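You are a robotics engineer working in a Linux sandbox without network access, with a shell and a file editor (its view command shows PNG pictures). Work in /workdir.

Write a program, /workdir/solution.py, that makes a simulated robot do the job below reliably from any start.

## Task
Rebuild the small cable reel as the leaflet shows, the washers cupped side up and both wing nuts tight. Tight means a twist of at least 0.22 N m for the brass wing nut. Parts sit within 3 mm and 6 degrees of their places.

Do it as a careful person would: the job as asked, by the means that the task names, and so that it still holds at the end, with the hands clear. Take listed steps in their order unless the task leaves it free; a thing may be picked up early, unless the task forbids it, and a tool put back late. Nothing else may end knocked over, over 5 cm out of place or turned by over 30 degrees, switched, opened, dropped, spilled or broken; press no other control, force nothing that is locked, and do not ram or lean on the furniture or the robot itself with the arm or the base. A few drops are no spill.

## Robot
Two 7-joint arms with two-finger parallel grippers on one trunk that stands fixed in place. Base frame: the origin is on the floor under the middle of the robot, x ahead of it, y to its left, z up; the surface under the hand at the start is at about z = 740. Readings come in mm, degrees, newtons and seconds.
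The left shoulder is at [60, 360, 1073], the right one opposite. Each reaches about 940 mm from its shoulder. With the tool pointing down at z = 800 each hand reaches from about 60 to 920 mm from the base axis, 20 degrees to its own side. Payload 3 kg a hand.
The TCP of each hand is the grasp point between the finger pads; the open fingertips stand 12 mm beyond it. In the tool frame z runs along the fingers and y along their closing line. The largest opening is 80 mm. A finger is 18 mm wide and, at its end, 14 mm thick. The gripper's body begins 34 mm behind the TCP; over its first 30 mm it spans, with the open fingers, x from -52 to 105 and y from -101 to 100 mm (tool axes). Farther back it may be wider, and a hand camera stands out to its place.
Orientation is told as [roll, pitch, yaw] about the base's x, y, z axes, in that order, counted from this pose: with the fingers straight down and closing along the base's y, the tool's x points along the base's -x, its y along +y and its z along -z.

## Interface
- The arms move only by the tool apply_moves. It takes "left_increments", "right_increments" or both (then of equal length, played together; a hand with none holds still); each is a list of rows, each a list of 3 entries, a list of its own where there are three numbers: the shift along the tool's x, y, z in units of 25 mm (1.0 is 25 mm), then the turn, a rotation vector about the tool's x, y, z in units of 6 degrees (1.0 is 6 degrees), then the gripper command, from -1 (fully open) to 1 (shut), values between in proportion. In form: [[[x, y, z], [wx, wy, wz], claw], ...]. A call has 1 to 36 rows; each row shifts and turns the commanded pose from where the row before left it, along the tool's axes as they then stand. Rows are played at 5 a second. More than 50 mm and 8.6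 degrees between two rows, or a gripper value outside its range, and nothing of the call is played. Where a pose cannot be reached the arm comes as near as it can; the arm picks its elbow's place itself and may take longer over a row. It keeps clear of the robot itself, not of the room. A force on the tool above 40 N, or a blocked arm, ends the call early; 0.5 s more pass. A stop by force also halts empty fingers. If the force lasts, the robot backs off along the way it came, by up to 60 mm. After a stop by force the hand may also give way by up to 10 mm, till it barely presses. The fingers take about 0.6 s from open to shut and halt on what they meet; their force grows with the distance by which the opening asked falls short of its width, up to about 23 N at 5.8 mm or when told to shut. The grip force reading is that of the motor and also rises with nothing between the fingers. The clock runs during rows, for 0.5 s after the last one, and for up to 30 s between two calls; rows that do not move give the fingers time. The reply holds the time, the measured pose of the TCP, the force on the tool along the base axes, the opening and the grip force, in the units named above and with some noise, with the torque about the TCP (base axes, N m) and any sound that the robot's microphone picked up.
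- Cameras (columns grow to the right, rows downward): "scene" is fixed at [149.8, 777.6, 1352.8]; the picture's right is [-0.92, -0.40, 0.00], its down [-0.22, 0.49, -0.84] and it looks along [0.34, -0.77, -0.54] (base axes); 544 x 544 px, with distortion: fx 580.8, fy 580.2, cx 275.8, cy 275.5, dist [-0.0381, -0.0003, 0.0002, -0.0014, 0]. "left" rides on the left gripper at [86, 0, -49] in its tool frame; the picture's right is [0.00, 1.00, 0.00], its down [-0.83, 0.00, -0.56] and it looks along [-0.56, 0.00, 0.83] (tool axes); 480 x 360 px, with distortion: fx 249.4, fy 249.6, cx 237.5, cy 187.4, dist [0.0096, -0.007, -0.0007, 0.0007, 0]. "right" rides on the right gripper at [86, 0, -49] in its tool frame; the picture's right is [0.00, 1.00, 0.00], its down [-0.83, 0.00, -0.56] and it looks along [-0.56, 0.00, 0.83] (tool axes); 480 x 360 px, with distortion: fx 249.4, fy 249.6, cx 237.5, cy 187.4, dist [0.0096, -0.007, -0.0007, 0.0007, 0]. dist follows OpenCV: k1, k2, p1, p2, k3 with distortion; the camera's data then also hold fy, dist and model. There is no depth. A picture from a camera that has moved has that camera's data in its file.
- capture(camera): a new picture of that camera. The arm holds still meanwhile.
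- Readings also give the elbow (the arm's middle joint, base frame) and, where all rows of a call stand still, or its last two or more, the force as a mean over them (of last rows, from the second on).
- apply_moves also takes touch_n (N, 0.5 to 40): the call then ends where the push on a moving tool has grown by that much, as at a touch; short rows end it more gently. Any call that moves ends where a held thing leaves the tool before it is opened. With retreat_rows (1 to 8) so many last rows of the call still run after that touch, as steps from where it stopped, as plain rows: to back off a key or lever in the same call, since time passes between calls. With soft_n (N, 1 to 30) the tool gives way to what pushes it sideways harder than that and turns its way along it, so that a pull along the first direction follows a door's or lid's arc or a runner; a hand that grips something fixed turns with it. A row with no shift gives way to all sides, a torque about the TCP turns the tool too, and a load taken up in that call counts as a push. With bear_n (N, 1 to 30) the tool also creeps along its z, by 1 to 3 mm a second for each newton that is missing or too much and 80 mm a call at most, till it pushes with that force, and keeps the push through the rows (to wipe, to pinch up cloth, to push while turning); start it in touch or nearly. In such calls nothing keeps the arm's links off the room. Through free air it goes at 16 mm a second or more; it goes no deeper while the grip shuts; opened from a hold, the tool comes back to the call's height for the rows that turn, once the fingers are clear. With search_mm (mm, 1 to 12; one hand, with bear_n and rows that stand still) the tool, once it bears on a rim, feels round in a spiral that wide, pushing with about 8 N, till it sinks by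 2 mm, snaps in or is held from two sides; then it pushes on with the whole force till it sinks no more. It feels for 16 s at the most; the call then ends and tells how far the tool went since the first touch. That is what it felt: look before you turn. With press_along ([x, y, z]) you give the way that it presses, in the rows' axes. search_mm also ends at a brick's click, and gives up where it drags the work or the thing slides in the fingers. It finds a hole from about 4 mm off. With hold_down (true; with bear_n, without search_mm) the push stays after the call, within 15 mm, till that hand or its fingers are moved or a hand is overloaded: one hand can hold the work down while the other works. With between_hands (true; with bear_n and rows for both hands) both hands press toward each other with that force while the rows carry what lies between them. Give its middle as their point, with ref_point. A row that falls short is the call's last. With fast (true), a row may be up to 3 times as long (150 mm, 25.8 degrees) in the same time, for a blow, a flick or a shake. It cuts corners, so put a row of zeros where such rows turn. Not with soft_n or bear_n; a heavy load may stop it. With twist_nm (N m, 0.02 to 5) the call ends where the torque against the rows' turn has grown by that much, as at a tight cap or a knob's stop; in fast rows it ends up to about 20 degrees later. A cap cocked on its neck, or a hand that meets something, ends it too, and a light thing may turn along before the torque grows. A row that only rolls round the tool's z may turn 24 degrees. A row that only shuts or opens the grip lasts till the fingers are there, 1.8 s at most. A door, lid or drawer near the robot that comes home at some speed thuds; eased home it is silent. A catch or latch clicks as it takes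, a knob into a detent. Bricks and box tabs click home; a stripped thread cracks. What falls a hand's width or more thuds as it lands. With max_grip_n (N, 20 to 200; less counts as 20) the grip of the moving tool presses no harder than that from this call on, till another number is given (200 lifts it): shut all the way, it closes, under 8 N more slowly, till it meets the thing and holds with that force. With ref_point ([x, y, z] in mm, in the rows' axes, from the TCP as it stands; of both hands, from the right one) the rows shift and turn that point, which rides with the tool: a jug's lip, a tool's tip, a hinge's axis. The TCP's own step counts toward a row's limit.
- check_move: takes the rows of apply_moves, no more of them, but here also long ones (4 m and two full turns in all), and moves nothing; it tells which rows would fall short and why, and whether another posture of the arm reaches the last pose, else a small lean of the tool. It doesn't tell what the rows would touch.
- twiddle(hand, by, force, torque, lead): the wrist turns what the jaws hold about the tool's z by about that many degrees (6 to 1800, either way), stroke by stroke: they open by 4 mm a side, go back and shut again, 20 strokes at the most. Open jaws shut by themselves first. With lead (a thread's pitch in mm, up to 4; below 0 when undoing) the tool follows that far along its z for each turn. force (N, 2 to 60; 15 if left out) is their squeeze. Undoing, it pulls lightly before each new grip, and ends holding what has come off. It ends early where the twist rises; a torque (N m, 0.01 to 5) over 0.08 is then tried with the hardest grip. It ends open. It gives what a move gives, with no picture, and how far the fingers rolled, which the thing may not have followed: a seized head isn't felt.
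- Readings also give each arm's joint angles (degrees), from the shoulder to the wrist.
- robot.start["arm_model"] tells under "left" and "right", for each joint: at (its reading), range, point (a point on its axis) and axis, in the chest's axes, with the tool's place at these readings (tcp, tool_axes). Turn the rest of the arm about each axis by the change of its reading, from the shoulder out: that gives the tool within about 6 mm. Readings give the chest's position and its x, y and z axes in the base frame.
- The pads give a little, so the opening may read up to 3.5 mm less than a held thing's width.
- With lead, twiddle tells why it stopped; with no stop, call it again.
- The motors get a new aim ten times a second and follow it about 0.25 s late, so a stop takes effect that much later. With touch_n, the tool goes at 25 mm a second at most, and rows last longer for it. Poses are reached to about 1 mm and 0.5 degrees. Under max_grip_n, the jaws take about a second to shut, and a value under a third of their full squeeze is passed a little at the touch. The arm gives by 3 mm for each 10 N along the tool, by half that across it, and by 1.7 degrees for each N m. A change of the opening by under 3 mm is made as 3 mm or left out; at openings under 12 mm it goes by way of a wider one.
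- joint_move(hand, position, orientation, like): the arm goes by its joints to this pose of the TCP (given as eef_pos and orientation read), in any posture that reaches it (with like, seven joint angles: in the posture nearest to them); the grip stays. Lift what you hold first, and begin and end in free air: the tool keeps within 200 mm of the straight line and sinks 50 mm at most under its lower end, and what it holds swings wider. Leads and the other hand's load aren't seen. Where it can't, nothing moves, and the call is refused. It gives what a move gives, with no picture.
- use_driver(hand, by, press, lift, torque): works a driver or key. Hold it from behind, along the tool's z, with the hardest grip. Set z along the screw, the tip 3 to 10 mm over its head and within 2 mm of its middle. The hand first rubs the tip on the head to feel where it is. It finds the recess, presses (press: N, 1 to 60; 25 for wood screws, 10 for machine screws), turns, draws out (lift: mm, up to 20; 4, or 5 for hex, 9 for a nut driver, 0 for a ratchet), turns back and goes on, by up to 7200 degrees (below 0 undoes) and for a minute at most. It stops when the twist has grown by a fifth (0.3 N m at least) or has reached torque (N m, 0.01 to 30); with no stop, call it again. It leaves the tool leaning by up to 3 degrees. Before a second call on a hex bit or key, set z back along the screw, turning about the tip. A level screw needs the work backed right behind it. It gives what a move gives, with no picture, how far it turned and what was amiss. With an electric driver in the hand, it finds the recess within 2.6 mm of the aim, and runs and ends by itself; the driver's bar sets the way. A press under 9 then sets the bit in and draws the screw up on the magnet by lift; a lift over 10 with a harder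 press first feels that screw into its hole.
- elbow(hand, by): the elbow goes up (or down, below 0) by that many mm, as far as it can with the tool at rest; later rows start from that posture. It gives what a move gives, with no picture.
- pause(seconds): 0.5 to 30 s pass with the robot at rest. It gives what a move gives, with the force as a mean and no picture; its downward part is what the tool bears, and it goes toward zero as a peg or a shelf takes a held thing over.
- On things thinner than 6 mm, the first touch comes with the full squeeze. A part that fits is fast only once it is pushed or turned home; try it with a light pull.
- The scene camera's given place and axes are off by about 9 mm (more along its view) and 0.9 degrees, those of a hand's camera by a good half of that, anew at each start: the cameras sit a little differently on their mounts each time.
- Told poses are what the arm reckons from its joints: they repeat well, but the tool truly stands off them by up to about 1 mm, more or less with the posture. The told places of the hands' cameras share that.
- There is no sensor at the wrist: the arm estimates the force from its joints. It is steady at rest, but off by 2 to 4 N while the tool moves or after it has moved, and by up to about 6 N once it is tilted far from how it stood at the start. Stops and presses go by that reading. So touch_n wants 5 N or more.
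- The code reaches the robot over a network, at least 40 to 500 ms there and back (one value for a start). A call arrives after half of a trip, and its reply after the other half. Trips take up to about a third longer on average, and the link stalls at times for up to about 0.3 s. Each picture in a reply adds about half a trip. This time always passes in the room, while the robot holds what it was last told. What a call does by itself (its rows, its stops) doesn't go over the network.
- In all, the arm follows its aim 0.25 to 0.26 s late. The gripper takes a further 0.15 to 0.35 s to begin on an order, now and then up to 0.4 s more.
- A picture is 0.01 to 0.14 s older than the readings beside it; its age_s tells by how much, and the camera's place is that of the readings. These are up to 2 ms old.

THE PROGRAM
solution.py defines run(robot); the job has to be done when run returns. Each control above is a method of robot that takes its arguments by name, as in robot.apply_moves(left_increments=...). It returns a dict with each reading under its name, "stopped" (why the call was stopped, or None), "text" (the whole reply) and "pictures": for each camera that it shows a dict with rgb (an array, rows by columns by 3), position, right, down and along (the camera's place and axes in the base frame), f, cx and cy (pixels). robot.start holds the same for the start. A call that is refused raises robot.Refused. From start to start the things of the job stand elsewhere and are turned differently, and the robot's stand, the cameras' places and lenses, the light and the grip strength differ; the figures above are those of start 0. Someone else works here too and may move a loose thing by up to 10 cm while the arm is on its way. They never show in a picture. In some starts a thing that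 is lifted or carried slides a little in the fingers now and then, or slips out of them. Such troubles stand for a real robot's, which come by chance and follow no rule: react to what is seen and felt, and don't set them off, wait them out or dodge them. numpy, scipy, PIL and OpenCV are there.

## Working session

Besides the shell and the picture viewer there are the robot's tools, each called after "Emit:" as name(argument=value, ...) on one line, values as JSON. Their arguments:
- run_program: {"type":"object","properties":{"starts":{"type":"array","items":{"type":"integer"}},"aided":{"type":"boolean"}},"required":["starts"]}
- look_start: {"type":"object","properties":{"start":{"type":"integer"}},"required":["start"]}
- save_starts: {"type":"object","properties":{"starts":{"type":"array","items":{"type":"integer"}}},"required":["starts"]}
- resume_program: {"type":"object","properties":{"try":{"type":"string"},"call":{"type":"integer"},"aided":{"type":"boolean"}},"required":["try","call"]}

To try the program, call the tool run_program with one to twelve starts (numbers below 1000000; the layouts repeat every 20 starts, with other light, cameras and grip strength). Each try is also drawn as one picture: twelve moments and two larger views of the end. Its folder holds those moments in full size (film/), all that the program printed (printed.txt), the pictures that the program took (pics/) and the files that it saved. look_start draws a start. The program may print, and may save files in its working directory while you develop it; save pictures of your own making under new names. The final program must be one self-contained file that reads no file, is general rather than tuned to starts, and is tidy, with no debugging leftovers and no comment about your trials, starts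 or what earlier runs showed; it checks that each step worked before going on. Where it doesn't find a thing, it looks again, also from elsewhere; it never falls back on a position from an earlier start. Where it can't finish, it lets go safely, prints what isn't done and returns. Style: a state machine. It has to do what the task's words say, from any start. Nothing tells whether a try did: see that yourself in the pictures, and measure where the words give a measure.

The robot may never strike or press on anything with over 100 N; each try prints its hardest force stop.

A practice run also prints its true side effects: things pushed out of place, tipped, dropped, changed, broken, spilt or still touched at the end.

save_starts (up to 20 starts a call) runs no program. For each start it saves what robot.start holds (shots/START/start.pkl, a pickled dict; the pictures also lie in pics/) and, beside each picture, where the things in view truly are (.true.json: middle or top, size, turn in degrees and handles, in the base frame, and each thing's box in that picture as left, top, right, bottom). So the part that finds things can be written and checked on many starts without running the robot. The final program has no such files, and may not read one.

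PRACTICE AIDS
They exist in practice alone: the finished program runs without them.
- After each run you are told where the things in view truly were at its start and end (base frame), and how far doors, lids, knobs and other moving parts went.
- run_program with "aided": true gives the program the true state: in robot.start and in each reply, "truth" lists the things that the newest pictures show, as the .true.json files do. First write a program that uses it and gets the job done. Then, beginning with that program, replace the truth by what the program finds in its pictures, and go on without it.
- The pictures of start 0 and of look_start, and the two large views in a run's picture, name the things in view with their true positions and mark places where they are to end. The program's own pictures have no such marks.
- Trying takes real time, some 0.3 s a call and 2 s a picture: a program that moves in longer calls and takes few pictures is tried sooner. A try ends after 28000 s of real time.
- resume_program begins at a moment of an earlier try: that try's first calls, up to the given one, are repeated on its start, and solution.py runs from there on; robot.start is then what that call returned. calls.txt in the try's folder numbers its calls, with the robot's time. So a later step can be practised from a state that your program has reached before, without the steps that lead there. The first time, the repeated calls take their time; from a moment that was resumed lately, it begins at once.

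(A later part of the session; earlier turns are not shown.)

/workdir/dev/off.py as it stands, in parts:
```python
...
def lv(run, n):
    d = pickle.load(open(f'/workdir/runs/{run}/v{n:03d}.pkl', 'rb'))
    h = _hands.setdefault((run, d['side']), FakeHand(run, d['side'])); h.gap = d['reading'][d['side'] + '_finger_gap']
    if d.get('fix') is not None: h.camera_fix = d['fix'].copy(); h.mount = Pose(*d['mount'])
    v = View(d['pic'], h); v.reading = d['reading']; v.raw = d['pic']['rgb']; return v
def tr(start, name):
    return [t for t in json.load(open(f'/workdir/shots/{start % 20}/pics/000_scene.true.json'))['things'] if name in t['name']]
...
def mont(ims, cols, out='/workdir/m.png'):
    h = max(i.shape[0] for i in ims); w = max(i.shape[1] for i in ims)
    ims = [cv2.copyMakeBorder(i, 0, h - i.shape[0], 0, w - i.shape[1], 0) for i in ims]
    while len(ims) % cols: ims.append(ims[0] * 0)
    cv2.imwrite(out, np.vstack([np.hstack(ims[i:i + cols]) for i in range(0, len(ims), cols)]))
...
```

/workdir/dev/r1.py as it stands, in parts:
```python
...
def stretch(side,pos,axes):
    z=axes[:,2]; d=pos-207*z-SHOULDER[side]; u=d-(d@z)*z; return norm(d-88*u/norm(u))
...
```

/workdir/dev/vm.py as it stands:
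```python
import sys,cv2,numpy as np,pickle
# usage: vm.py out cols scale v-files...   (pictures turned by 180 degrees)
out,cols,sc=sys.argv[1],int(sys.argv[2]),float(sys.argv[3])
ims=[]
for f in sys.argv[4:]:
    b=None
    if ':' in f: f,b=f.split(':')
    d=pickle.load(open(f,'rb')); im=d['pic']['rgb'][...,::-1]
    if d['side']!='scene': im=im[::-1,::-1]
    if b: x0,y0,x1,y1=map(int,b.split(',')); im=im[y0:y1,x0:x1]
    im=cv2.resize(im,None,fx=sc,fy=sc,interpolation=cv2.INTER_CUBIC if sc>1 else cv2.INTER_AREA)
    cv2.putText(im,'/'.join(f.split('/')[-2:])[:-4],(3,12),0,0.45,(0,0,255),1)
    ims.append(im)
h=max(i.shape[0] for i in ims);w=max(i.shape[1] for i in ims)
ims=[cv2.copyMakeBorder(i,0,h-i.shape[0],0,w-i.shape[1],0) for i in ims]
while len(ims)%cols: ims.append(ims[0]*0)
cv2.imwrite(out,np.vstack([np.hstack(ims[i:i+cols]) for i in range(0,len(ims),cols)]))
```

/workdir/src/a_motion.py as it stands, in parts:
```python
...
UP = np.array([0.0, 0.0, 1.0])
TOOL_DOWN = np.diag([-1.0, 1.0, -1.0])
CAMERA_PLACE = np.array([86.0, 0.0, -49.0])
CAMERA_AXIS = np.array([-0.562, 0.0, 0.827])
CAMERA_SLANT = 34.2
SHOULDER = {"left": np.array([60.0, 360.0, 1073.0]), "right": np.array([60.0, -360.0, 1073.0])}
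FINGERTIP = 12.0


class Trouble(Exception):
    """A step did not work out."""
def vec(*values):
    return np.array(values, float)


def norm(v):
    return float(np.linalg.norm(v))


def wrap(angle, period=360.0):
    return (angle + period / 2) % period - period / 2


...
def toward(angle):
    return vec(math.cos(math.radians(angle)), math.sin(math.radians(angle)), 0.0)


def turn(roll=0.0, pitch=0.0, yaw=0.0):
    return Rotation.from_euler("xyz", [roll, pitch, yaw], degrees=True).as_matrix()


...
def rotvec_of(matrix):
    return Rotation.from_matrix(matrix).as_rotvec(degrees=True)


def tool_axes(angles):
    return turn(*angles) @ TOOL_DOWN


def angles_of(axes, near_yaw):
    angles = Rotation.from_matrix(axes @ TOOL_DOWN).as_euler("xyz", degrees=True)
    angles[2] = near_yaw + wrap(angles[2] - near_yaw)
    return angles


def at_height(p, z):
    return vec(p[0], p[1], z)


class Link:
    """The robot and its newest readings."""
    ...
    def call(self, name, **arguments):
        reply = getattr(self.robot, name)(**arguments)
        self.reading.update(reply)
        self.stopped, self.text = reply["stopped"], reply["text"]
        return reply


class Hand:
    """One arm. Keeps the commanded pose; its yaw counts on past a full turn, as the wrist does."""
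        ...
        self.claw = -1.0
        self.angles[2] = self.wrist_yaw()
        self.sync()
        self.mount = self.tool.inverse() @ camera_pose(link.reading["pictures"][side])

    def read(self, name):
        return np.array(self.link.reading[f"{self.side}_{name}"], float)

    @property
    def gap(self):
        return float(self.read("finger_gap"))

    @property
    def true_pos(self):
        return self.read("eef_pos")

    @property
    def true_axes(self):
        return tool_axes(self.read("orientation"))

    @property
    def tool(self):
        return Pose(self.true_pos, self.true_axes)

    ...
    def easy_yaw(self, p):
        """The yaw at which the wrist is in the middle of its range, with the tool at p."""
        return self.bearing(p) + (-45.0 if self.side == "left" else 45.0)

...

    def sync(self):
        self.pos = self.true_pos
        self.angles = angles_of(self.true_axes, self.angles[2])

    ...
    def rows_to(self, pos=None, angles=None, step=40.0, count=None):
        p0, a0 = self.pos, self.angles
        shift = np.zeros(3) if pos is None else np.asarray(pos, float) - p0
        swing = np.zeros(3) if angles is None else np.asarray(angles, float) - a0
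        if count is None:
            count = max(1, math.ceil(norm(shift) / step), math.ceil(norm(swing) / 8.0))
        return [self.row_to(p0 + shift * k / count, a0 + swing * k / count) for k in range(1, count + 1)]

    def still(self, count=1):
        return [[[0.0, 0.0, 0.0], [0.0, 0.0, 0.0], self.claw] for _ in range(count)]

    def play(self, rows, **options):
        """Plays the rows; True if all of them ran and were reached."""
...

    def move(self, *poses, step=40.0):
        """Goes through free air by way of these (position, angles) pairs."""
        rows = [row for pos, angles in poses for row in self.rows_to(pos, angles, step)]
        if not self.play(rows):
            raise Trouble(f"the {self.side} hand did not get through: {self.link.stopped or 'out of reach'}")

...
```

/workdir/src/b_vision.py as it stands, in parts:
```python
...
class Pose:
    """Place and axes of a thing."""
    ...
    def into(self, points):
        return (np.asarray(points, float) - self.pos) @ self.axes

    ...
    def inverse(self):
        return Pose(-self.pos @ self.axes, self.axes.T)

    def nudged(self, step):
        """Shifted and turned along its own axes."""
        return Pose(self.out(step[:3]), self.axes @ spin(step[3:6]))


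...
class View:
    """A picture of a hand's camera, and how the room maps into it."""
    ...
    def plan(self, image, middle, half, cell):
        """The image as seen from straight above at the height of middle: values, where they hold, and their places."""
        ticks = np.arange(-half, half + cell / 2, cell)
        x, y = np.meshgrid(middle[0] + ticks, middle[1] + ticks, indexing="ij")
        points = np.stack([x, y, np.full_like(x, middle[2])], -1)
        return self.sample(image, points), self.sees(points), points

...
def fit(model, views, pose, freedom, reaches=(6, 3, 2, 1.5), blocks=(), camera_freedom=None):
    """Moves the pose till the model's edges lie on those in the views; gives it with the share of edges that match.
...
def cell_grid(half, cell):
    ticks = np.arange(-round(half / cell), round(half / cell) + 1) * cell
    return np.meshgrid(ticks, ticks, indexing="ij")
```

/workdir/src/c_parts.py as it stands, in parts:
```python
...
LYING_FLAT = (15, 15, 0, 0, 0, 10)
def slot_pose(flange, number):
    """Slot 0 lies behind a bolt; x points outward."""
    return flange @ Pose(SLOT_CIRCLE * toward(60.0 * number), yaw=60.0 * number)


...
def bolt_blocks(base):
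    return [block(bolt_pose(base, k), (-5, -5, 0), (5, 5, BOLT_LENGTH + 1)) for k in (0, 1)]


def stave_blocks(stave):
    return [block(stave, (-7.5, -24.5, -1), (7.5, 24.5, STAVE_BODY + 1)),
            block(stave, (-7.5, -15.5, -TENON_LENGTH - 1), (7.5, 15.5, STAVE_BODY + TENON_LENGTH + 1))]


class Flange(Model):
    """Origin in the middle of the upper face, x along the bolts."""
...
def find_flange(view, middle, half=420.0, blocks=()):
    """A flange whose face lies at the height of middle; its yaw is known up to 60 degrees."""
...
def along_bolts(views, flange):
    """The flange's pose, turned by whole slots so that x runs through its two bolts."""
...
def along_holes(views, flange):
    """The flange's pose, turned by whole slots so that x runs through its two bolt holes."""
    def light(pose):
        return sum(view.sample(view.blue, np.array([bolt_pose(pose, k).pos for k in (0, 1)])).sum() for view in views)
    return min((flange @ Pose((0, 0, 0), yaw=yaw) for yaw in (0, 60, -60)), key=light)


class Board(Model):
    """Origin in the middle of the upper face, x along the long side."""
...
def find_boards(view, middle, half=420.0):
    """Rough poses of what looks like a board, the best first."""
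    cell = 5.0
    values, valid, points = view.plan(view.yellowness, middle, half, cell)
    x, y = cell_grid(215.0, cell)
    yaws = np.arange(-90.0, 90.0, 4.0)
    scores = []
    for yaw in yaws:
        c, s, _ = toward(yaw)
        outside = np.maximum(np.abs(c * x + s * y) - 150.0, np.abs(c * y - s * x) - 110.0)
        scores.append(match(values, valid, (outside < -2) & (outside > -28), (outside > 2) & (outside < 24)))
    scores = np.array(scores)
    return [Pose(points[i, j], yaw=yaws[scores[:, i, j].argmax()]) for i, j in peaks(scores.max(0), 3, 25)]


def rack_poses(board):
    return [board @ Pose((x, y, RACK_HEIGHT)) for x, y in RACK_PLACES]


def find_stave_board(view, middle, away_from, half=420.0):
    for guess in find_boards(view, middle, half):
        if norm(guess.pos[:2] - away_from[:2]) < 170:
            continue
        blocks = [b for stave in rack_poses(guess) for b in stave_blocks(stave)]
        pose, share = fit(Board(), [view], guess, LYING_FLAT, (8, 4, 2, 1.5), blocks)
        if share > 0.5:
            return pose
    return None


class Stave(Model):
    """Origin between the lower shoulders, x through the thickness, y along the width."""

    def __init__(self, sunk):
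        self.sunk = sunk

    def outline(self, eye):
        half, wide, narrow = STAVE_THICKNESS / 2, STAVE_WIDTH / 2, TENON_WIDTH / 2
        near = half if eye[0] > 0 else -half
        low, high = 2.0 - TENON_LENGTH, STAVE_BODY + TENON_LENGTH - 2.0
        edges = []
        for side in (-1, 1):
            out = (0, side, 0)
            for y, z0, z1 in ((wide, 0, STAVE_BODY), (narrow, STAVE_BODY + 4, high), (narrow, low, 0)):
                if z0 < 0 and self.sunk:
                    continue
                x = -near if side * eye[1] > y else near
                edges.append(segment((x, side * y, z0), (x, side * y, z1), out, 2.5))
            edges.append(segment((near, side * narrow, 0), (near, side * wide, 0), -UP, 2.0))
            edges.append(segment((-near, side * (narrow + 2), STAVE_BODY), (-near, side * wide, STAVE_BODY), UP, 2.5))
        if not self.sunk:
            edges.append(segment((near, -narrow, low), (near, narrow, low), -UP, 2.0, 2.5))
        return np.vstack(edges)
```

View /workdir/m.png

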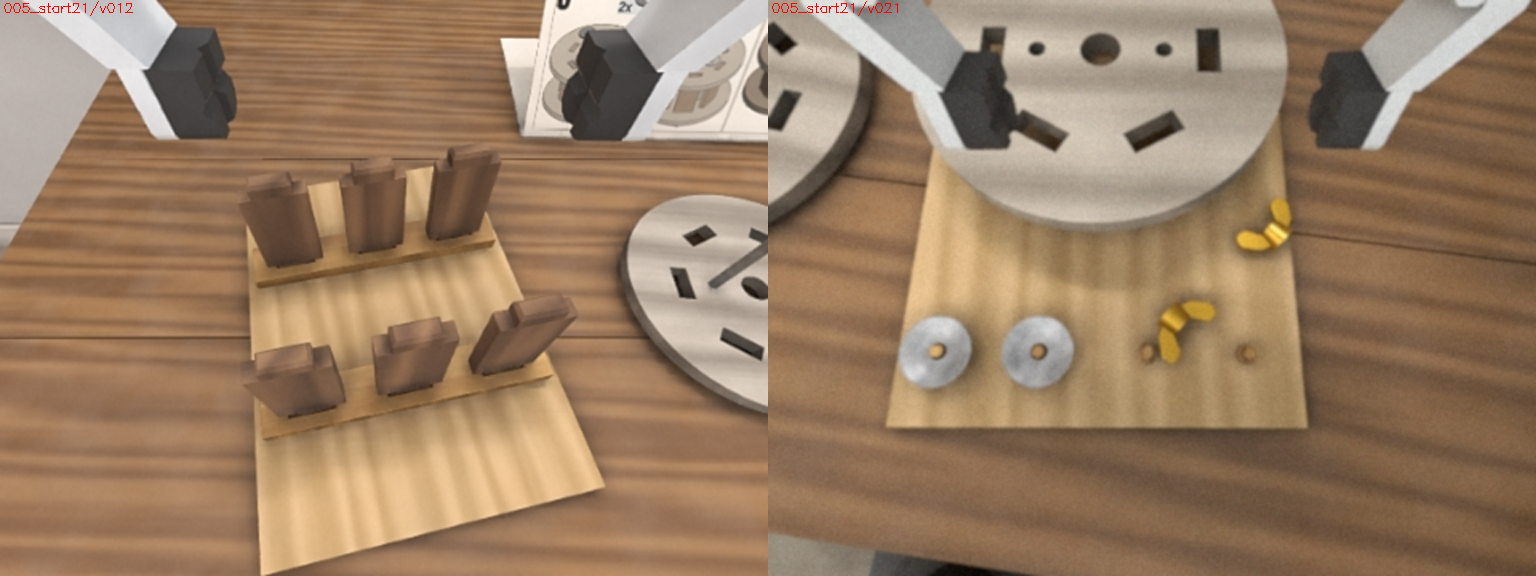

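```bash
cd /workdir && python3 - <<'EOF'
import re
s=open('src/a_motion.py').read()
s=s.replace('''FINGERTIP = 12.0
''','''FINGERTIP = 12.0
WRIST_BEHIND, WRIST_ASIDE, EASY_STRETCH = 207.0, 88.0, 690.0
''')
s=s.replace('''    def sync(self):
''','''    def stretch(self, pose):
        """How far the wrist is from the shoulder with the tool in this pose."""
        along = pose.axes[:, 2]
        arm = pose.pos - WRIST_BEHIND * along - SHOULDER[self.side]
        aside = arm - (arm @ along) * along
        return norm(arm - WRIST_ASIDE * aside / max(norm(aside), 1e-6))

    def angles_for(self, pose):
        return angles_of(pose.axes, self.easy_yaw(pose.pos))

    def strain(self, *poses):
        """How awkward the worst of these tool poses is; above 100 it is hardly in reach."""
        costs = []
        for pose in poses:
            twist = abs(self.angles_for(pose)[2] - self.easy_yaw(pose.pos))
            costs.append(2.5 * max(0.0, self.stretch(pose) - 665.0) + 0.02 * twist + 10.0 * max(0.0, twist - 143.0))
        return max(costs)

    def sync(self):
''')
s=s[:s.index('    def move(self, *poses')]+'''    def rows_through(self, poses, step=40.0):
        return [row for pose in poses for row in self.rows_to(pose.pos, self.angles_for(pose), step)]

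    def go(self, *poses, step=40.0):
        """Goes through free air by way of these poses."""
        if not self.play(self.rows_through(poses, step)):
            raise Trouble(f"the {self.side} hand did not get through: {self.link.stopped or 'out of reach'}")

    def feel(self, pose, step=4.0, force=7.0):
        """Goes slowly to the pose; False if it meets something on the way."""
        return self.play(self.rows_through([pose], step), touch_n=force)

    def travel(self, pose, height):
        """Goes up to the height, across, and down to the pose."""
        way = [self.aim.at(height)] if self.pos[2] < height - 5 else []
        way += [self.drawn_in(pose.at(height))] if pose.pos[2] < height - 5 else []
        self.go(*way, pose)

    def drawn_in(self, pose):
        """The pose, shifted toward the shoulder if it is too far away."""
        while self.stretch(pose) > EASY_STRETCH:
            pose = pose.shifted(-5.0 * toward(self.bearing(pose.pos)))
        return pose

    def set_gap(self, gap):
        self.claw = float(np.clip(1.0 - gap / 40.0, -1.0, 1.0))

    def open_to(self, gap):
        self.set_gap(gap)
        self.play(self.still())

    def look(self):
        picture = self.link.call("capture", camera=self.side)["pictures"][self.side]
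        return View(picture, self)

    def look_at(self, target, distance, yaw, slant, height=None):
        """Takes a picture of the target from that far, slanting that much from straight down."""
        axes = tool_axes((0.0, CAMERA_SLANT - slant, yaw))
        pose = self.drawn_in(Pose(target - axes @ (distance * CAMERA_AXIS + CAMERA_PLACE), axes))
        self.travel(pose, pose.pos[2] if height is None else height)
        return self.look()
'''
s=s.replace('''    @property
    def axes(self):
''','''    @property
    def aim(self):
        return Pose(self.pos, self.axes)

    @property
    def axes(self):
''')
open('src/a_motion.py','w').write(s)
s=open('src/b_vision.py').read()
s=s.replace('''    def nudged(self, step):''','''    def shifted(self, shift):
        return Pose(self.pos + shift, self.axes)

    def raised(self, rise):
        return self.shifted(rise * UP)

    def at(self, height):
        return Pose(at_height(self.pos, height), self.axes)

    def turned(self, yaw):
        """Turned about its own z."""
        return Pose(self.pos, self.axes @ turn(yaw=yaw))

    def nudged(self, step):''')
open('src/b_vision.py','w').write(s)
EOF
cat > src/d_job.py <<'EOF'


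# ---------------------------------------------------------------- the job

BASE_FACE = TABLE + BASE_HEIGHT
BOARD_FACE = TABLE + BOARD_HEIGHT
LOOSE_FACE = TABLE + STAND_HEIGHT + FLANGE_THICKNESS
STAVE_TRAVEL = BASE_FACE + BOLT_LENGTH + STAVE_BODY + TENON_LENGTH + 22.0
CLEAR_HEIGHT = BASE_FACE + BOLT_LENGTH + 45.0
CAMERA_FREEDOM = (6, 6, 6, 1, 1, 1)
REST = {"left": Pose((420, 340, 1030), TOOL_DOWN), "right": Pose((420, -330, 1030), TOOL_DOWN)}
LOOKOUTS = {"left": [(550, 170), (600, 0), (550, 330), (720, 150), (420, 50)],
            "right": [(550, -270), (700, -270), (430, -300), (550, -100)]}


class Job:
    def __init__(self, robot):
        self.link = Link(robot)
        self.left, self.right = Hand(self.link, "left"), Hand(self.link, "right")
        self.base = self.top = self.rack = None
        self.filled = []
        self.taken = []

    def lookouts(self, hand):
        for x, y in LOOKOUTS[hand.side]:
            yield hand.look_at(vec(x, y, TABLE), 436, 0, 20)

    def rest(self, hand):
        hand.travel(REST[hand.side], CLEAR_HEIGHT + 60)

    def calibrate(self, hand, flange, first_view, stations):
        """Corrects where the hand's camera is thought to sit, from several views of a flange."""
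        bearing = hand.bearing(flange.pos)
        views = [first_view] + [hand.look_at(flange.pos, distance, bearing + yaw, slant) for yaw, slant, distance in stations]
        flange, share = fit(Flange(), views, flange, (20, 20, 10, 0, 0, 10), (14, 10, 6, 3, 2, 1.5), camera_freedom=CAMERA_FREEDOM)
        if share < 0.55:
            hand.camera_fix = np.zeros(6)
            raise Trouble(f"the views of the {hand.side} camera do not agree")
        return flange, views

    def find_top(self):
        for view in self.lookouts(self.right):
            top = find_flange(view, vec(600, -250, LOOSE_FACE))
            if top:
                break
        else:
            raise Trouble("the loose flange is not to be seen")
        top, views = self.calibrate(self.right, top, view, ((-30, 15, 240), (30, 42, 260), (140, 22, 230)))
        top = along_holes(views[1:], top)
        self.top, share = fit(Flange(holes=True), views, top, (20, 20, 10, 0, 0, 10), (2, 1.5), camera_freedom=CAMERA_FREEDOM)
        dbg("top", self.top.pos, self.top.yaw, share, self.right.camera_fix)
        self.rest(self.right)
        return "find_base"

    def find_base(self):
        for view in self.lookouts(self.left):
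            base = find_flange(view, vec(600, 50, BASE_FACE))
            if base:
                break
        else:
            raise Trouble("the bolted flange is not to be seen")
        base, views = self.calibrate(self.left, base, view, ((-140, 22, 260), (-20, 42, 290), (30, 15, 270)))
        base = along_bolts(views[1:], base)
        self.base, share = fit(Flange(), views, base, (20, 20, 10, 0, 0, 10), (2, 1.5), bolt_blocks(base), CAMERA_FREEDOM)
        dbg("base", self.base.pos, self.base.yaw, share, self.left.camera_fix)
        return "find_rack"

    def find_rack(self):
        for x, y in ((550, 300), (700, 280), (430, 280), (550, 170)):
            view = self.left.look_at(vec(x, y, TABLE), 400, 0, 20)
            self.rack = find_stave_board(view, vec(x, y, self.base.pos[2] - BASE_HEIGHT + BOARD_HEIGHT), self.base.pos, 300.0)
            if self.rack:
                dbg("rack", self.rack.pos, self.rack.yaw)
                return "take_stave"
        raise Trouble("the stave board is not to be seen")

    def reel_blocks(self, base=None):
        base = base or self.base
        return bolt_blocks(base) + [b for k in self.filled for b in stave_blocks(slot_pose(base, k))]

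    def sight_base(self, views, more_blocks=()):
        model = Flange([k for k in range(6) if k not in self.filled])
        base, share = fit(model, views, self.base, (6, 6, 0.5, 0, 0, 4), (5, 3, 2, 1.5), self.reel_blocks() + list(more_blocks))
        dbg("  base seen", base.pos - self.base.pos, round(base.yaw - self.base.yaw, 2), round(share, 2))
        if share < 0.5:
            raise Trouble("the reel is not where it was")
        self.base = base

    def plan_stave(self, stave, slot):
        """The stave's pose, turned as suits best, and the tool's pose on it."""
        plans = []
        for yaw, bother in ((180, 0), (0, 12)):
            for pitch in range(-20, 21, 5):
                grip = Pose((4.5, 0, STAVE_BODY), tool_axes((0, pitch, yaw)))
                for turned in (stave, stave.turned(180)):
                    ends = [end @ grip for end in (turned, slot)]
                    cost = bother + 1.5 * abs(pitch) + sum(self.left.strain(end, end.at(STAVE_TRAVEL)) for end in ends)
                    plans.append((cost + 0.03 * abs(wrap((turned @ grip).yaw - 180)), turned, grip))
        return min(plans, key=lambda plan: plan[0])[1:]

    def take_stave(self):
        hand = self.left
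        places = rack_poses(self.rack)
        left_over = [k for k in range(6) if k not in self.taken]
        number = left_over[0]
        stave, grip = self.plan_stave(places[number], slot_pose(self.base, len(self.filled)))
        hand.set_gap(STAVE_WIDTH + 9)
        hand.travel((stave @ grip).raised(50), CLEAR_HEIGHT)
        view = hand.look()
        others = [b for k in left_over[1:] for b in stave_blocks(places[k])]
        seen, share = fit(Stave(True), [view], stave, (3, 3, 0.7, 0, 0, 3), (8, 4, 2, 1.5), others)
        dbg("  stave seen", stave.into(seen.pos), round(wrap(seen.yaw - stave.yaw), 2), round(share, 2))
        if share < 0.45:
            raise Trouble("the stave is not where it was")
        hand.go((seen @ grip).raised(26))
        if not hand.feel(seen @ grip, 5.0):
            raise Trouble("the fingers met something beside the stave")
        hand.open_to(0)
        if abs(hand.gap - STAVE_WIDTH + 1.5) > 3:
            raise Trouble("the stave is not in the fingers")
        self.held = hand.tool.inverse() @ seen
        self.taken.append(number)
        hand.go(hand.aim.raised(16), step=8)
        return "set_stave"

    def sight_held_stave(self, view):
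        stave, share = fit(Stave(False), [view], view.tool @ self.held, (5, 0.7, 4, 0.5, 4, 0.7), (8, 4, 2, 1.5), self.reel_blocks())
        held = view.tool.inverse() @ stave
        dbg("  held seen", self.held.into(held.pos), rotvec_of(self.held.axes.T @ held.axes), round(share, 2))
        if share > 0.4:
            self.held = held

    def set_stave(self):
        hand, number = self.left, len(self.filled)

        def seat():
            return slot_pose(self.base, number) @ self.held.inverse()

        hand.travel(seat().at(STAVE_TRAVEL), STAVE_TRAVEL)
        for rise in (TENON_LENGTH + 9, TENON_LENGTH + 3):
            view = hand.look()
            self.sight_base([view], stave_blocks(view.tool @ self.held))
            self.sight_held_stave(view)
            hand.go(seat().at(hand.pos[2]), seat().raised(rise), step=25)
        hand.feel(seat().raised(-1.0), 2.0)
        short = hand.true_pos[2] - seat().pos[2]
        dbg("  short", short, hand.true_pos - seat().pos)
        if short > 2.0:
            raise Trouble("the stave did not go into its slot")
        hand.open_to(STAVE_WIDTH + 8)
        hand.go(hand.aim.raised(60), step=20)
        self.filled.append(number)
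        view = hand.look()
        slot = slot_pose(self.base, number)
        seen, share = fit(Stave(True), [view], slot, (2, 2, 3, 2, 2, 3), (4, 2, 1.5))
        dbg("  placed seen", slot.into(seen.pos), rotvec_of(slot.axes.T @ seen.axes), round(share, 2))
        return "take_stave" if len(self.filled) < 6 else "take_top"

    def take_top(self):
        self.rest(self.left)
        return None
EOF
cat > dev/hooks.py <<'EOF'

import pickle as _pk
_log = open('log.txt', 'w')
def dbg(*a):
    print(*[round(float(x), 2) if isinstance(x, float) else x for x in a], file=_log, flush=True)
np.set_printoptions(precision=2, suppress=True, linewidth=200)
_call = Link.call
_n = [0]
def _logged(self, name, **a):
    r = _call(self, name, **a)
    _n[0] += 1
    if name == 'capture':
        pic = dict(r['pictures'][a['camera']])
        rd = {k: v for k, v in self.reading.items() if k not in ('pictures', 'arm_model', 'text')}
        h = getattr(_job[0], a['camera'], None) if _job else None
        _pk.dump({'pic': pic, 'reading': rd, 'side': a['camera'], 'fix': h and h.camera_fix, 'mount': h and (h.mount.pos, h.mount.axes)}, open(f'v{_n[0]:03d}.pkl', 'wb'))
        dbg(f'   #{_n[0]} capture {a["camera"]}')
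    elif name != 'check_move':
        for s in ('left', 'right'):
            if f'{s}_increments' in a or a.get('hand') == s or name == 'pause':
                g = lambda k: self.reading[f'{s}_{k}']
                opt = {k: (np.round(v, 1).tolist() if isinstance(v, list) else v) for k, v in a.items() if 'increments' not in k}
                dbg(f'   #{_n[0]} t{self.reading["clock"]} {name[:5]} {s[0]} n{len(a.get(s + "_increments", []))} p{g("eef_pos")} o{g("orientation")} F{g("ft_force")} T{g("torque")} g{g("finger_gap")}/{g("grasp_force")} j{[round(x) for x in g("joint angles")]}'.replace(', ', ','), opt or '')
        for l in r['text'].split('\n'):
            if not l.startswith(('left_', 'right_', 'clock', 'chest', 'left joints allow', 'right joints allow', 'truth')): dbg('      >>', l[:400])
    return r
Link.call = _logged
_job = []
def truth(link, name):
    return [t for t in link.reading['truth'] if name in t['name']]
def _flat(x):
    if isinstance(x, Pose): return ('POSE', x.pos.tolist(), x.axes.tolist())
    if isinstance(x, np.ndarray): return ('ARR', x.tolist())
    if isinstance(x, (list, tuple)): return [_flat(y) for y in x]
    if isinstance(x, dict): return {k: _flat(y) for k, y in x.items()}
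    if isinstance(x, (np.floating, np.integer, np.bool_)): return x.item()
    return x
def _unflat(x):
    if isinstance(x, tuple) and x[0] == 'POSE': return Pose(x[1], x[2])
    if isinstance(x, tuple) and x[0] == 'ARR': return np.array(x[1])
    if isinstance(x, list): return [_unflat(y) for y in x]
    if isinstance(x, dict): return {k: _unflat(y) for k, y in x.items()}
    return x
def _note(job, state):
    dbg('STATE', state, 'after call', _n[0])
    d = {k: v for k, v in job.__dict__.items() if k not in ('link', 'left', 'right')}
    hs = {s: {k: v for k, v in getattr(job, s).__dict__.items() if k != 'link'} for s in ('left', 'right')}
    open(f'state{_n[0]:03d}.txt', 'w').write(repr(_flat({'state': state, 'job': d, 'hands': hs, 'n': _n[0]})))
def _make(robot, saved):
    if not saved:
        job = Job(robot); _job.append(job); return job, None
    saved = _unflat(saved)
    robot.start['pictures'] = {s: dict(position=[0, 0, 0], right=[1, 0, 0], down=[0, 1, 0], along=[0, 0, 1]) for s in ('left', 'right')}
    job = Job(robot); job.__dict__.update(saved['job'])
    for s in ('left', 'right'): getattr(job, s).__dict__.update(saved['hands'][s])
    _n[0] = saved['n']; _job.append(job)
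    return job, saved['state']
EOF
cat > dev/main.py <<'EOF'
def run(robot):
    job, state = _make(robot, SAVED)
    state = state or "find_top"
    while state and state != STOP_AT:
        _note(job, state)
        try:
            state = getattr(job, state)()
        except Trouble as t:
            dbg('TROUBLE', t); print('TROUBLE', state, t); job.left.look(); job.right.look()
            return
    _note(job, state)
EOF
cat > dev/build.sh <<'EOF'
#!/bin/bash
# usage: build.sh [stop_state] [state file] [extra dev file]
cd /workdir
{ cat src/*.py dev/hooks.py; echo "STOP_AT = '${1}'"; if [ -n "$2" ]; then echo "SAVED = $(cat $2)"; else echo "SAVED = None"; fi; cat dev/main.py; [ -n "$3" ] && cat $3; } > solution.py
python3 -m py_compile solution.py && echo built
EOF
chmod +x dev/build.sh; dev/build.sh
```

```text
built
```

Emit:
run_program(starts=[1])

```text
start 1: the program ran to its end; ended at 42 s after 23 calls; force stops 0; side effects: none; picture: runs/006_start1/film.png
truly, at the start (base frame, mm): bolted reel flange middle [568.0, 23.0, 803.0], turned -95.0 degrees; reel stave middle [476.0, 373.0, 801.0], turned 12.0 degrees; reel stave middle [491.0, 307.0, 801.0], turned 12.0 degrees; reel stave middle [505.0, 240.0, 801.0], turned 12.0 degrees; reel stave middle [594.0, 398.0, 801.0], turned 12.0 degrees; reel stave middle [608.0, 332.0, 801.0], turned 12.0 degrees; reel stave middle [622.0, 265.0, 801.0], turned 12.0 degrees; loose reel flange middle [599.0, -234.0, 790.0], turned -82.0 degrees; cupped washer middle [432.0, -174.0, 761.0], turned -82.0 degrees; cupped washer middle [439.0, -225.0, 761.0], turned -82.0 degrees; brass wing nut middle [463.0, -297.0, 757.0], turned -34.0 degrees; brass wing nut middle [525.0,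 -340.0, 757.0], turned 143.0 degrees; stave board middle [549.0, 319.0, 750.0], turned -78.0 degrees; leaflet middle [854.0, -38.0, 873.0], turned -91.0 degrees; flange board middle [554.0, -240.0, 762.0], turned -82.0 degrees
truly, at the end (base frame, mm): bolted reel flange middle [568.0, 23.0, 803.0], turned -95.0 degrees; reel stave middle [476.0, 373.0, 801.0], turned 12.0 degrees; reel stave middle [491.0, 307.0, 801.0], turned 12.0 degrees; reel stave middle [505.0, 240.0, 801.0], turned 12.0 degrees; reel stave middle [594.0, 398.0, 801.0], turned 12.0 degrees; reel stave middle [608.0, 332.0, 801.0], turned 12.0 degrees; reel stave middle [622.0, 265.0, 801.0], turned 12.0 degrees; loose reel flange middle [599.0, -234.0, 790.0], turned -82.0 degrees; cupped washer middle [432.0, -174.0, 761.0], turned -82.0 degrees; cupped washer middle [439.0, -225.0, 761.0], turned -82.0 degrees; brass wing nut middle [463.0, -297.0, 757.0], turned -34.0 degrees; brass wing nut middle [525.0, -340.0, 757.0], turned 143.0 degrees; stave board middle [549.0, 319.0, 750.0], turned -78.0 degrees; flange board middle [554.0, -240.0, 762.0], turned -82.0 degrees
TROUBLE take_stave the stave is not where it was
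```

```bash
cd /workdir && tail -22 runs/006_start1/log.txt | cut -c1-220; python3 dev/vm.py m.png 1 1.5 runs/006_start1/v021.pkl
```

```text
   #9 t17.3 apply r n21 p[419.9,-330.7,1029.9] o[-0.1,-0.3,-0.1] F[1.1,1.2,-0.2] T[-0.09,0.22,0.08] g80.1/0.0 j[-3,-31,7,155,4,55,1] 
STATE find_base after call 9
   #10 t19.3 apply l n6 p[471.9,170.3,1081.3] o[0.1,14.2,-0.2] F[-0.2,0.6,-0.8] T[-0.02,0.01,0.03] g80.1/0.1 j[11,-9,11,125,7,77,19] 
   #11 capture left
   #12 t25.3 apply l n22 p[583.8,22.6,928.0] o[0.0,12.3,-174.4] F[-1.1,-0.3,1.2] T[0.0,-0.07,0.03] g80.1/0.1 j[10,21,24,117,-28,37,-121] 
   #13 capture left
   #14 t29.7 apply l n16 p[500.4,102.8,931.8] o[0.1,-7.9,-54.2] F[-0.1,-0.2,-0.3] T[0.06,-0.14,-0.09] g80.1/0.0 j[13,3,17,140,4,30,-28] 
   #15 capture left
   #16 t32.8 apply l n9 p[555.2,20.4,939.6] o[0.0,19.5,-4.1] F[-0.3,1.8,0.3] T[-0.29,-0.14,0.04] g80.1/0.0 j[20,28,14,99,3,72,28] 
   #17 capture left
base [566.79  23.25 756.49] 85.26 0.98 [ 1.1   1.3  -0.45 -0.59  0.19 -0.63]
STATE find_rack after call 17
   #18 t36.5 apply l n11 p[484.7,300.9,1047.4] o[-0.4,14.2,0.1] F[-1.6,-0.8,0.7] T[0.06,-0.33,-0.06] g80.1/0.0 j[5,-11,2,132,3,73,6] 
   #19 capture left
rack [337.07 274.42 748.49] 12.12
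STATE take_stave after call 19
   #20 t40.1 apply l n8 p[287.9,194.9,891.3] o[-0.2,0.1,12.1] F[-0.2,0.0,1.0] T[0.08,-0.08,0.04] g55.0/0.0 j[-4,-37,54,174,49,40,16] 
   #21 capture left
  stave seen [0. 0. 0.] 0.0 0.0
TROUBLE the stave is not where it was
   #22 capture left
   #23 capture right
```

View /workdir/m.png

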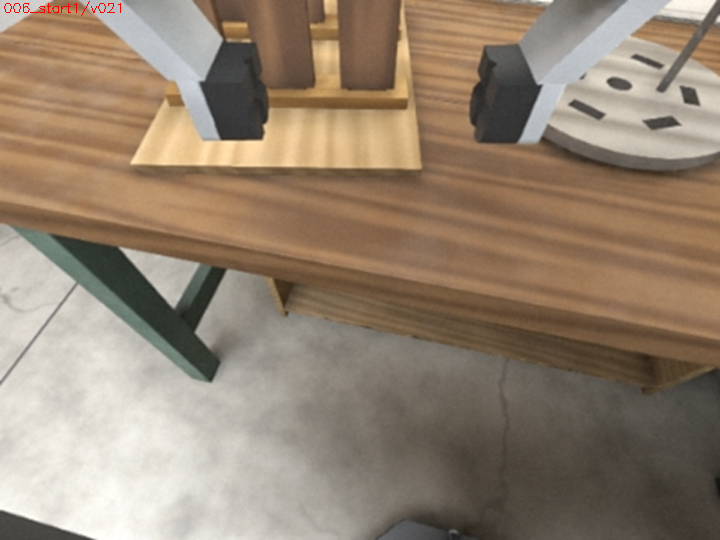

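```bash
cd /workdir/dev && cat > t2.py <<'EOF'
from off import *
ims=[]
for run,n in [('006_start1',19),('005_start29',4),('005_start30',4),('005_start25',4),('005_start37',4),('005_start38',4)]:
    v=lv(run,n); s=int(run.split('start')[1]); ts=tr(s,'stave board')[0]
    print(run,ts['centre'],ts['yaw']+90)
    for g in find_boards(v,vec(550,300,749),300):
        blocks=[b for st in rack_poses(g) for b in stave_blocks(st)]
        p,sh=fit(Board(),[v],g,LYING_FLAT,(8,4,2,1.5),blocks)
        print('   ',g.pos,g.yaw,p.pos,round(sh,2))
    y=v.yellowness; y=np.clip((y-np.median(y))*1200+128,0,255).astype(np.uint8)
    ims+= [v.raw[::-1,::-1,::-1],cv2.cvtColor(y,cv2.COLOR_GRAY2BGR)[::-1,::-1]]
mont([cv2.resize(i,None,fx=.7,fy=.7) for i in ims],4)
EOF
python3 t2.py
```

```text
006_start1 [549.0, 319.0, 750.0] 12.0
    [340. 270. 749.] 13.999999999999998 [337.   274.32 749.  ] 0.53
    [500. 350. 749.] -78.0 [500.83 350.79 749.  ] 0.42
    [530. 220. 749.] -74.0 [532.02 215.22 749.  ] 0.24
005_start29 [436.0, 320.0, 750.0] -7.0
    [340. 325. 749.] -6.000000000000001 [338.24 329.94 749.  ] 0.49
    [530. 305. 749.] -6.000000000000001 [531.99 306.94 749.  ] 0.38
    [670. 290. 749.] -6.000000000000001 [674.53 293.78 749.  ] 0.25
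005_start30 [734.0, 324.0, 750.0] 14.0
    [735. 330. 749.] 13.999999999999998 [734.94 332.08 749.  ] 0.85
    [375. 435. 749.] -9.999999999999998 [383.83 435.71 749.  ] 0.22
    [535. 280. 749.] 13.999999999999998 [532.68 280.52 749.  ] 0.26
005_start25 [467.0, 282.0, 750.0] -7.0
    [470. 280. 749.] -6.000000000000001 [468.09 278.38 749.  ] 0.57
    [340. 295. 749.] -6.000000000000001 [339.46 292.93 749.  ] 0.44
    [720. 275. 749.] 2.0 [718.54 265.98 749.  ] 0.22
005_start37 [501.0, 385.0, 750.0] -1.0
    [505. 380. 749.] -2.0 [507.17 382.31 749.  ] 0.55
    [290. 365. 749.] 6.000000000000001 [289.36 379.72 749.  ] 0.31
    [765. 370. 749.] -2.0 [771.07 372.81 749.  ] 0.21
005_start38 [422.0, 200.0, 750.0] 3.0
    [330. 190. 749.] 2.0 [326.28 189.49 749.  ] 0.6
    [480. 155. 749.] -86.0 [482.39 155.85 749.  ] 0.38
    [480.  25. 749.] -89.99999999999999 [478.25  23.59 749.  ] 0.23
```

View /workdir/m.png

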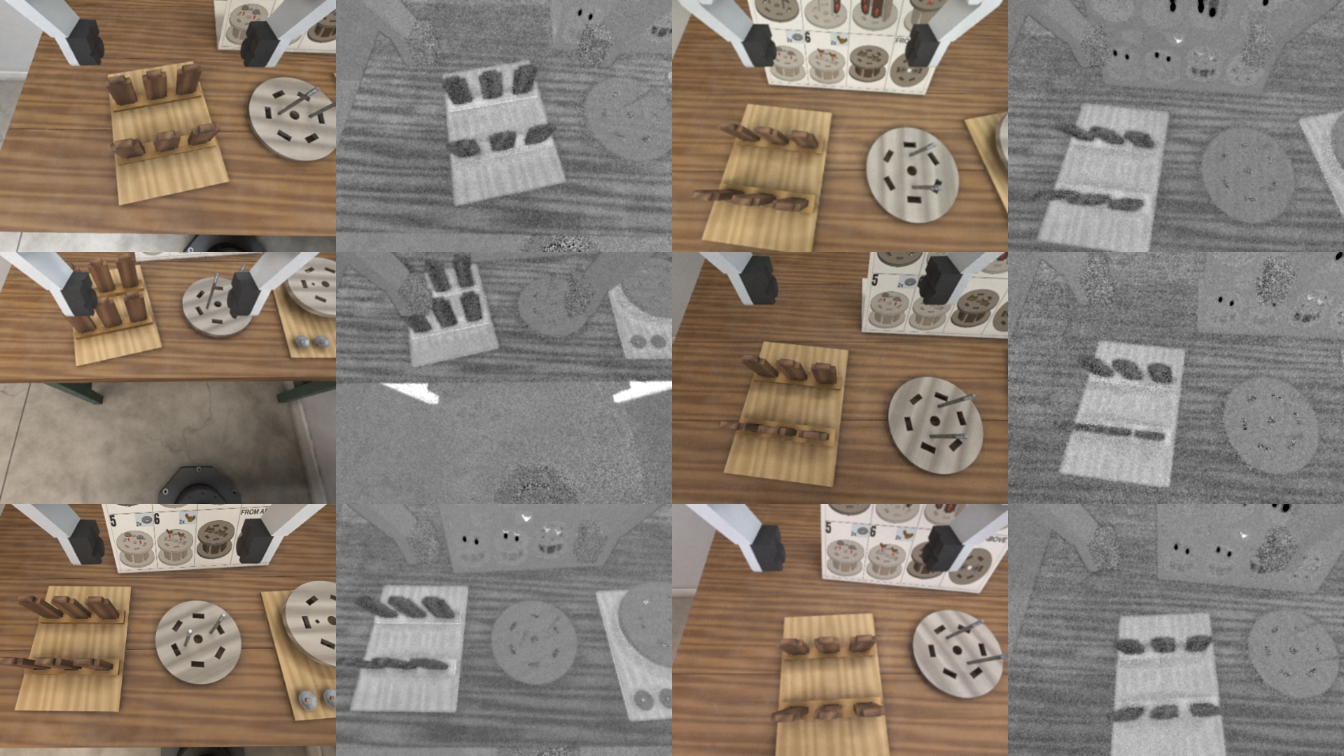

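```bash
cd /workdir && python3 - <<'EOF'
s=open('src/c_parts.py').read()
s=s.replace('''    x, y = cell_grid(215.0, cell)
''','''    values = np.clip((values - np.median(values[valid])) / 0.05, 0.0, 1.0).astype(np.float32) * valid
    values = cv2.morphologyEx(cv2.medianBlur(values, 3), cv2.MORPH_CLOSE, np.ones((11, 11)))
    x, y = cell_grid(215.0, cell)
''')
s=s.replace("(outside < -2) & (outside > -28), (outside > 2) & (outside < 24)","outside < -2, (outside > 2) & (outside < 24)")
a=s.index('def find_stave_board'); b=s.index('class Stave(')
s=s[:a]+s[b:]+'''

def find_stave_board(view, middle, full, half=300.0):
    """The board on which staves stand in the places with these numbers."""
    for guess in find_boards(view, middle, half):
        for board in (guess, guess.turned(180)):
            blocks = [b for k in full for b in stave_blocks(rack_poses(board)[k])]
            board, share = fit(Board(), [view], board, LYING_FLAT, (8, 4, 2, 1.5), blocks)
            staves = [fit(Stave(True), [view], rack_poses(board)[k], (2, 2, 0, 0, 0, 2), (2, 1.5))[1] for k in full]
            if share > 0.6 and np.median(staves) > 0.45:
                return board
    return None
'''
open('src/c_parts.py','w').write(s)
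s=open('src/d_job.py').read()
s=s.replace("self.base.pos, 300.0)","range(6))")
open('src/d_job.py','w').write(s)
EOF
cd dev && cat > t2.py <<'EOF'
from off import *
for run,n in [('006_start1',19)]+[(f'005_start{s}',4) for s in (21,22,23,25,29,30,32,37,38,39)]:
    v=lv(run,n); s=int(run.split('start')[1]); ts=tr(s,'stave board')[0]
    g=find_boards(v,vec(550,300,749),300)[0]
    p,sh=fit(Board(),[v],g,LYING_FLAT,(8,4,2,1.5),[b for st in rack_poses(g) for b in stave_blocks(st)])
    b=find_stave_board(v,vec(550,300,749),range(6))
    print(run,ts['centre'],ts['yaw']+90,g.pos,round(g.yaw),round(sh,2),np.round([fit(Stave(True), [v], q, (2, 2, 0, 0, 0, 2), (2, 1.5))[1] for q in rack_poses(p)],2),b and b.pos)
EOF
python3 t2.py; cd ..; dev/build.sh
```

```text
006_start1 [549.0, 319.0, 750.0] 12.0 [550. 320. 749.] 14 0.98 [0.84 0.9  0.88 0.91 0.99 0.91] [548.25 319.4  749.  ]
005_start21 [549.0, 319.0, 750.0] 12.0 [545. 315. 749.] 10 0.77 [0.93 0.91 0.83 0.99 0.96 0.95] [544.25 318.45 749.  ]
005_start22 [490.0, 384.0, 750.0] 7.0 [490. 385. 749.] 6 0.78 [0.74 0.49 0.77 0.9  0.79 0.9 ] [489.27 387.22 749.  ]
005_start23 [654.0, 299.0, 750.0] 13.0 [655. 295. 749.] 10 0.75 [0.93 0.93 0.94 0.87 0.84 0.  ] [659.84 296.47 749.  ]
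005_start25 [467.0, 282.0, 750.0] -7.0 [470. 280. 749.] -6 0.57 [0.67 0.8  0.45 0.94 0.94 0.88] None
005_start29 [436.0, 320.0, 750.0] -7.0 [435. 315. 749.] -6 0.62 [0.   0.13 0.23 0.84 0.71 0.37] None
005_start30 [734.0, 324.0, 750.0] 14.0 [735. 330. 749.] 14 0.85 [0.9  0.9  0.91 0.83 0.78 0.  ] [734.94 332.08 749.  ]
005_start32 [500.0, 304.0, 750.0] 8.0 [505. 300. 749.] 10 0.55 [0.83 0.77 0.68 0.78 0.87 0.79] None
005_start37 [501.0, 385.0, 750.0] -1.0 [505. 380. 749.] -2 0.55 [0.74 0.55 0.81 0.82 0.78 0.83] None
005_start38 [422.0, 200.0, 750.0] 3.0 [425. 195. 749.] 2 0.84 [0.87 0.87 0.74 0.84 0.85 0.8 ] [421.88 193.97 749.  ]
005_start39 [610.0, 285.0, 750.0] -1.0 [605. 280. 749.] -2 0.65 [0.84 0.89 0.77 0.78 0.74 0.74] [608.14 282.77 749.  ]
built
```

Emit:
run_program(starts=[1], aided=true)

```text
start 1: the program ran to its end; ended at 59 s after 33 calls; force stops 0; side effects: rl stave2 is still touched; picture: runs/007_start1/film.png
truly, at the start (base frame, mm): bolted reel flange middle [568.0, 23.0, 803.0], turned -95.0 degrees; reel stave middle [476.0, 373.0, 801.0], turned 12.0 degrees; reel stave middle [491.0, 307.0, 801.0], turned 12.0 degrees; reel stave middle [505.0, 240.0, 801.0], turned 12.0 degrees; reel stave middle [594.0, 398.0, 801.0], turned 12.0 degrees; reel stave middle [608.0, 332.0, 801.0], turned 12.0 degrees; reel stave middle [622.0, 265.0, 801.0], turned 12.0 degrees; loose reel flange middle [599.0, -234.0, 790.0], turned -82.0 degrees; cupped washer middle [432.0, -174.0, 761.0], turned -82.0 degrees; cupped washer middle [439.0, -225.0, 761.0], turned -82.0 degrees; brass wing nut middle [463.0, -297.0, 757.0], turned -34.0 degrees; brass wing nut middle [525.0, -340.0, 757.0], turned 143.0 degrees; stave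 board middle [549.0, 319.0, 750.0], turned -78.0 degrees; leaflet middle [854.0, -38.0, 873.0], turned -91.0 degrees; flange board middle [554.0, -240.0, 762.0], turned -82.0 degrees
truly, at the end (base frame, mm): bolted reel flange middle [567.0, 23.0, 803.0], turned -95.0 degrees; reel stave middle [476.0, 373.0, 801.0], turned 12.0 degrees; reel stave middle [491.0, 307.0, 801.0], turned 12.0 degrees; reel stave middle [572.0, 82.0, 805.0], turned -95.0 degrees; reel stave middle [594.0, 398.0, 801.0], turned 12.0 degrees; reel stave middle [608.0, 332.0, 801.0], turned 12.0 degrees; reel stave middle [622.0, 265.0, 801.0], turned 12.0 degrees; loose reel flange middle [599.0, -234.0, 790.0], turned -82.0 degrees; cupped washer middle [432.0, -174.0, 761.0], turned -82.0 degrees; cupped washer middle [439.0, -225.0, 761.0], turned -82.0 degrees; brass wing nut middle [463.0, -297.0, 757.0], turned -34.0 degrees; brass wing nut middle [525.0, -340.0, 757.0], turned 143.0 degrees; stave board middle [549.0, 319.0, 750.0], turned -78.0 degrees; leaflet middle [854.0, -38.0, 873.0], turned -91.0 degrees; flange board middle [554.0, -240.0, 762.0], turned -82.0 degrees
TROUBLE set_stave the stave did not go into its slot
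```

```bash
cd /workdir && tail -26 runs/007_start1/log.txt | cut -c1-220; python3 dev/vm.py m.png 2 1.4 runs/007_start1/v0{21,27,29,32}.pkl
```

```text
   #19 capture left
rack [548.17 319.73 747.87] 12.07
STATE take_stave after call 19
   #20 t41.0 apply l n5 p[499.3,240.8,889.9] o[-0.2,0.0,12.0] F[-1.0,0.5,0.8] T[-0.04,-0.1,0.09] g55.0/0.0 j[7,3,8,146,0,31,27] 
   #21 capture left
  stave seen [-1.54 -0.29 -0.41] 2.07 0.88
   #22 t42.5 apply l n1 p[500.2,240.3,865.3] o[-0.1,0.1,14.2] F[-1.2,0.9,1.4] T[-0.14,-0.06,0.05] g55.0/0.1 j[7,7,8,146,-2,27,30] 
   #23 t44.5 apply l n6 p[500.1,240.3,839.9] o[-0.1,0.1,14.1] F[-0.3,0.4,2.7] T[-0.11,0.02,0.08] g55.0/0.1 j[8,11,7,146,-3,23,31] {'touch_n': 7.0}
   #24 t46.5 apply l n1 p[500.6,241.0,840.1] o[-0.1,0.1,14.2] F[-1.0,0.8,1.0] T[-0.17,-0.06,0.04] g45.3/36.9 j[8,11,7,146,-3,23,31] 
   #25 t47.7 apply l n2 p[500.8,240.8,855.7] o[-0.1,0.1,14.2] F[-1.2,0.4,-2.7] T[-0.07,0.02,-0.08] g45.3/37.5 j[8,8,7,146,-2,26,31] 
STATE set_stave after call 25
   #26 t52.1 apply l n18 p[572.6,86.0,979.1] o[0.0,-0.1,-94.4] F[-0.1,0.8,-0.3] T[-0.17,-0.07,-0.04] g45.3/36.9 j[14,12,15,118,-4,50,-64] 
   #27 capture left
  base seen [-0.07 -0.45  0.15] 0.08 1.0
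  held seen [-0.31 -0.65 -0.51] [ 0.54 -0.05 -0.41] 0.9
   #28 t54.6 apply l n6 p[570.6,86.6,857.5] o[0.4,0.3,-94.0] F[1.6,-0.6,2.7] T[-0.08,0.05,-0.01] g45.3/37.0 j[15,24,13,121,-10,36,-59] 
   #29 capture left
  base seen [ 0.15  0.11 -0.19] -0.01 0.96
  held seen [0.1  0.01 0.04] [ 0.05 -0.07 -0.27] 0.76
   #30 t56.3 apply l n2 p[570.6,86.8,851.3] o[0.7,0.0,-94.0] F[-0.5,1.7,0.9] T[-0.33,-0.13,-0.07] g45.3/37.1 j[15,25,13,121,-10,34,-59] 
   #31 t58.4 apply l n8 p[570.9,86.3,843.9] o[0.8,-0.2,-94.0] F[0.2,-0.5,1.1] T[-0.12,0.02,-0.08] g45.3/37.0 j[15,26,13,121,-10,33,-59] {'touch_n': 7.0}
      >> stopped in row 7 (left hand): the force on the tool changed by as much as was asked; the commanded pose now lies on the row's line, as far along as the tool got
  short 6.98 [-0.26  0.42  6.98]
TROUBLE the stave did not go into its slot
   #32 capture left
   #33 capture right
```

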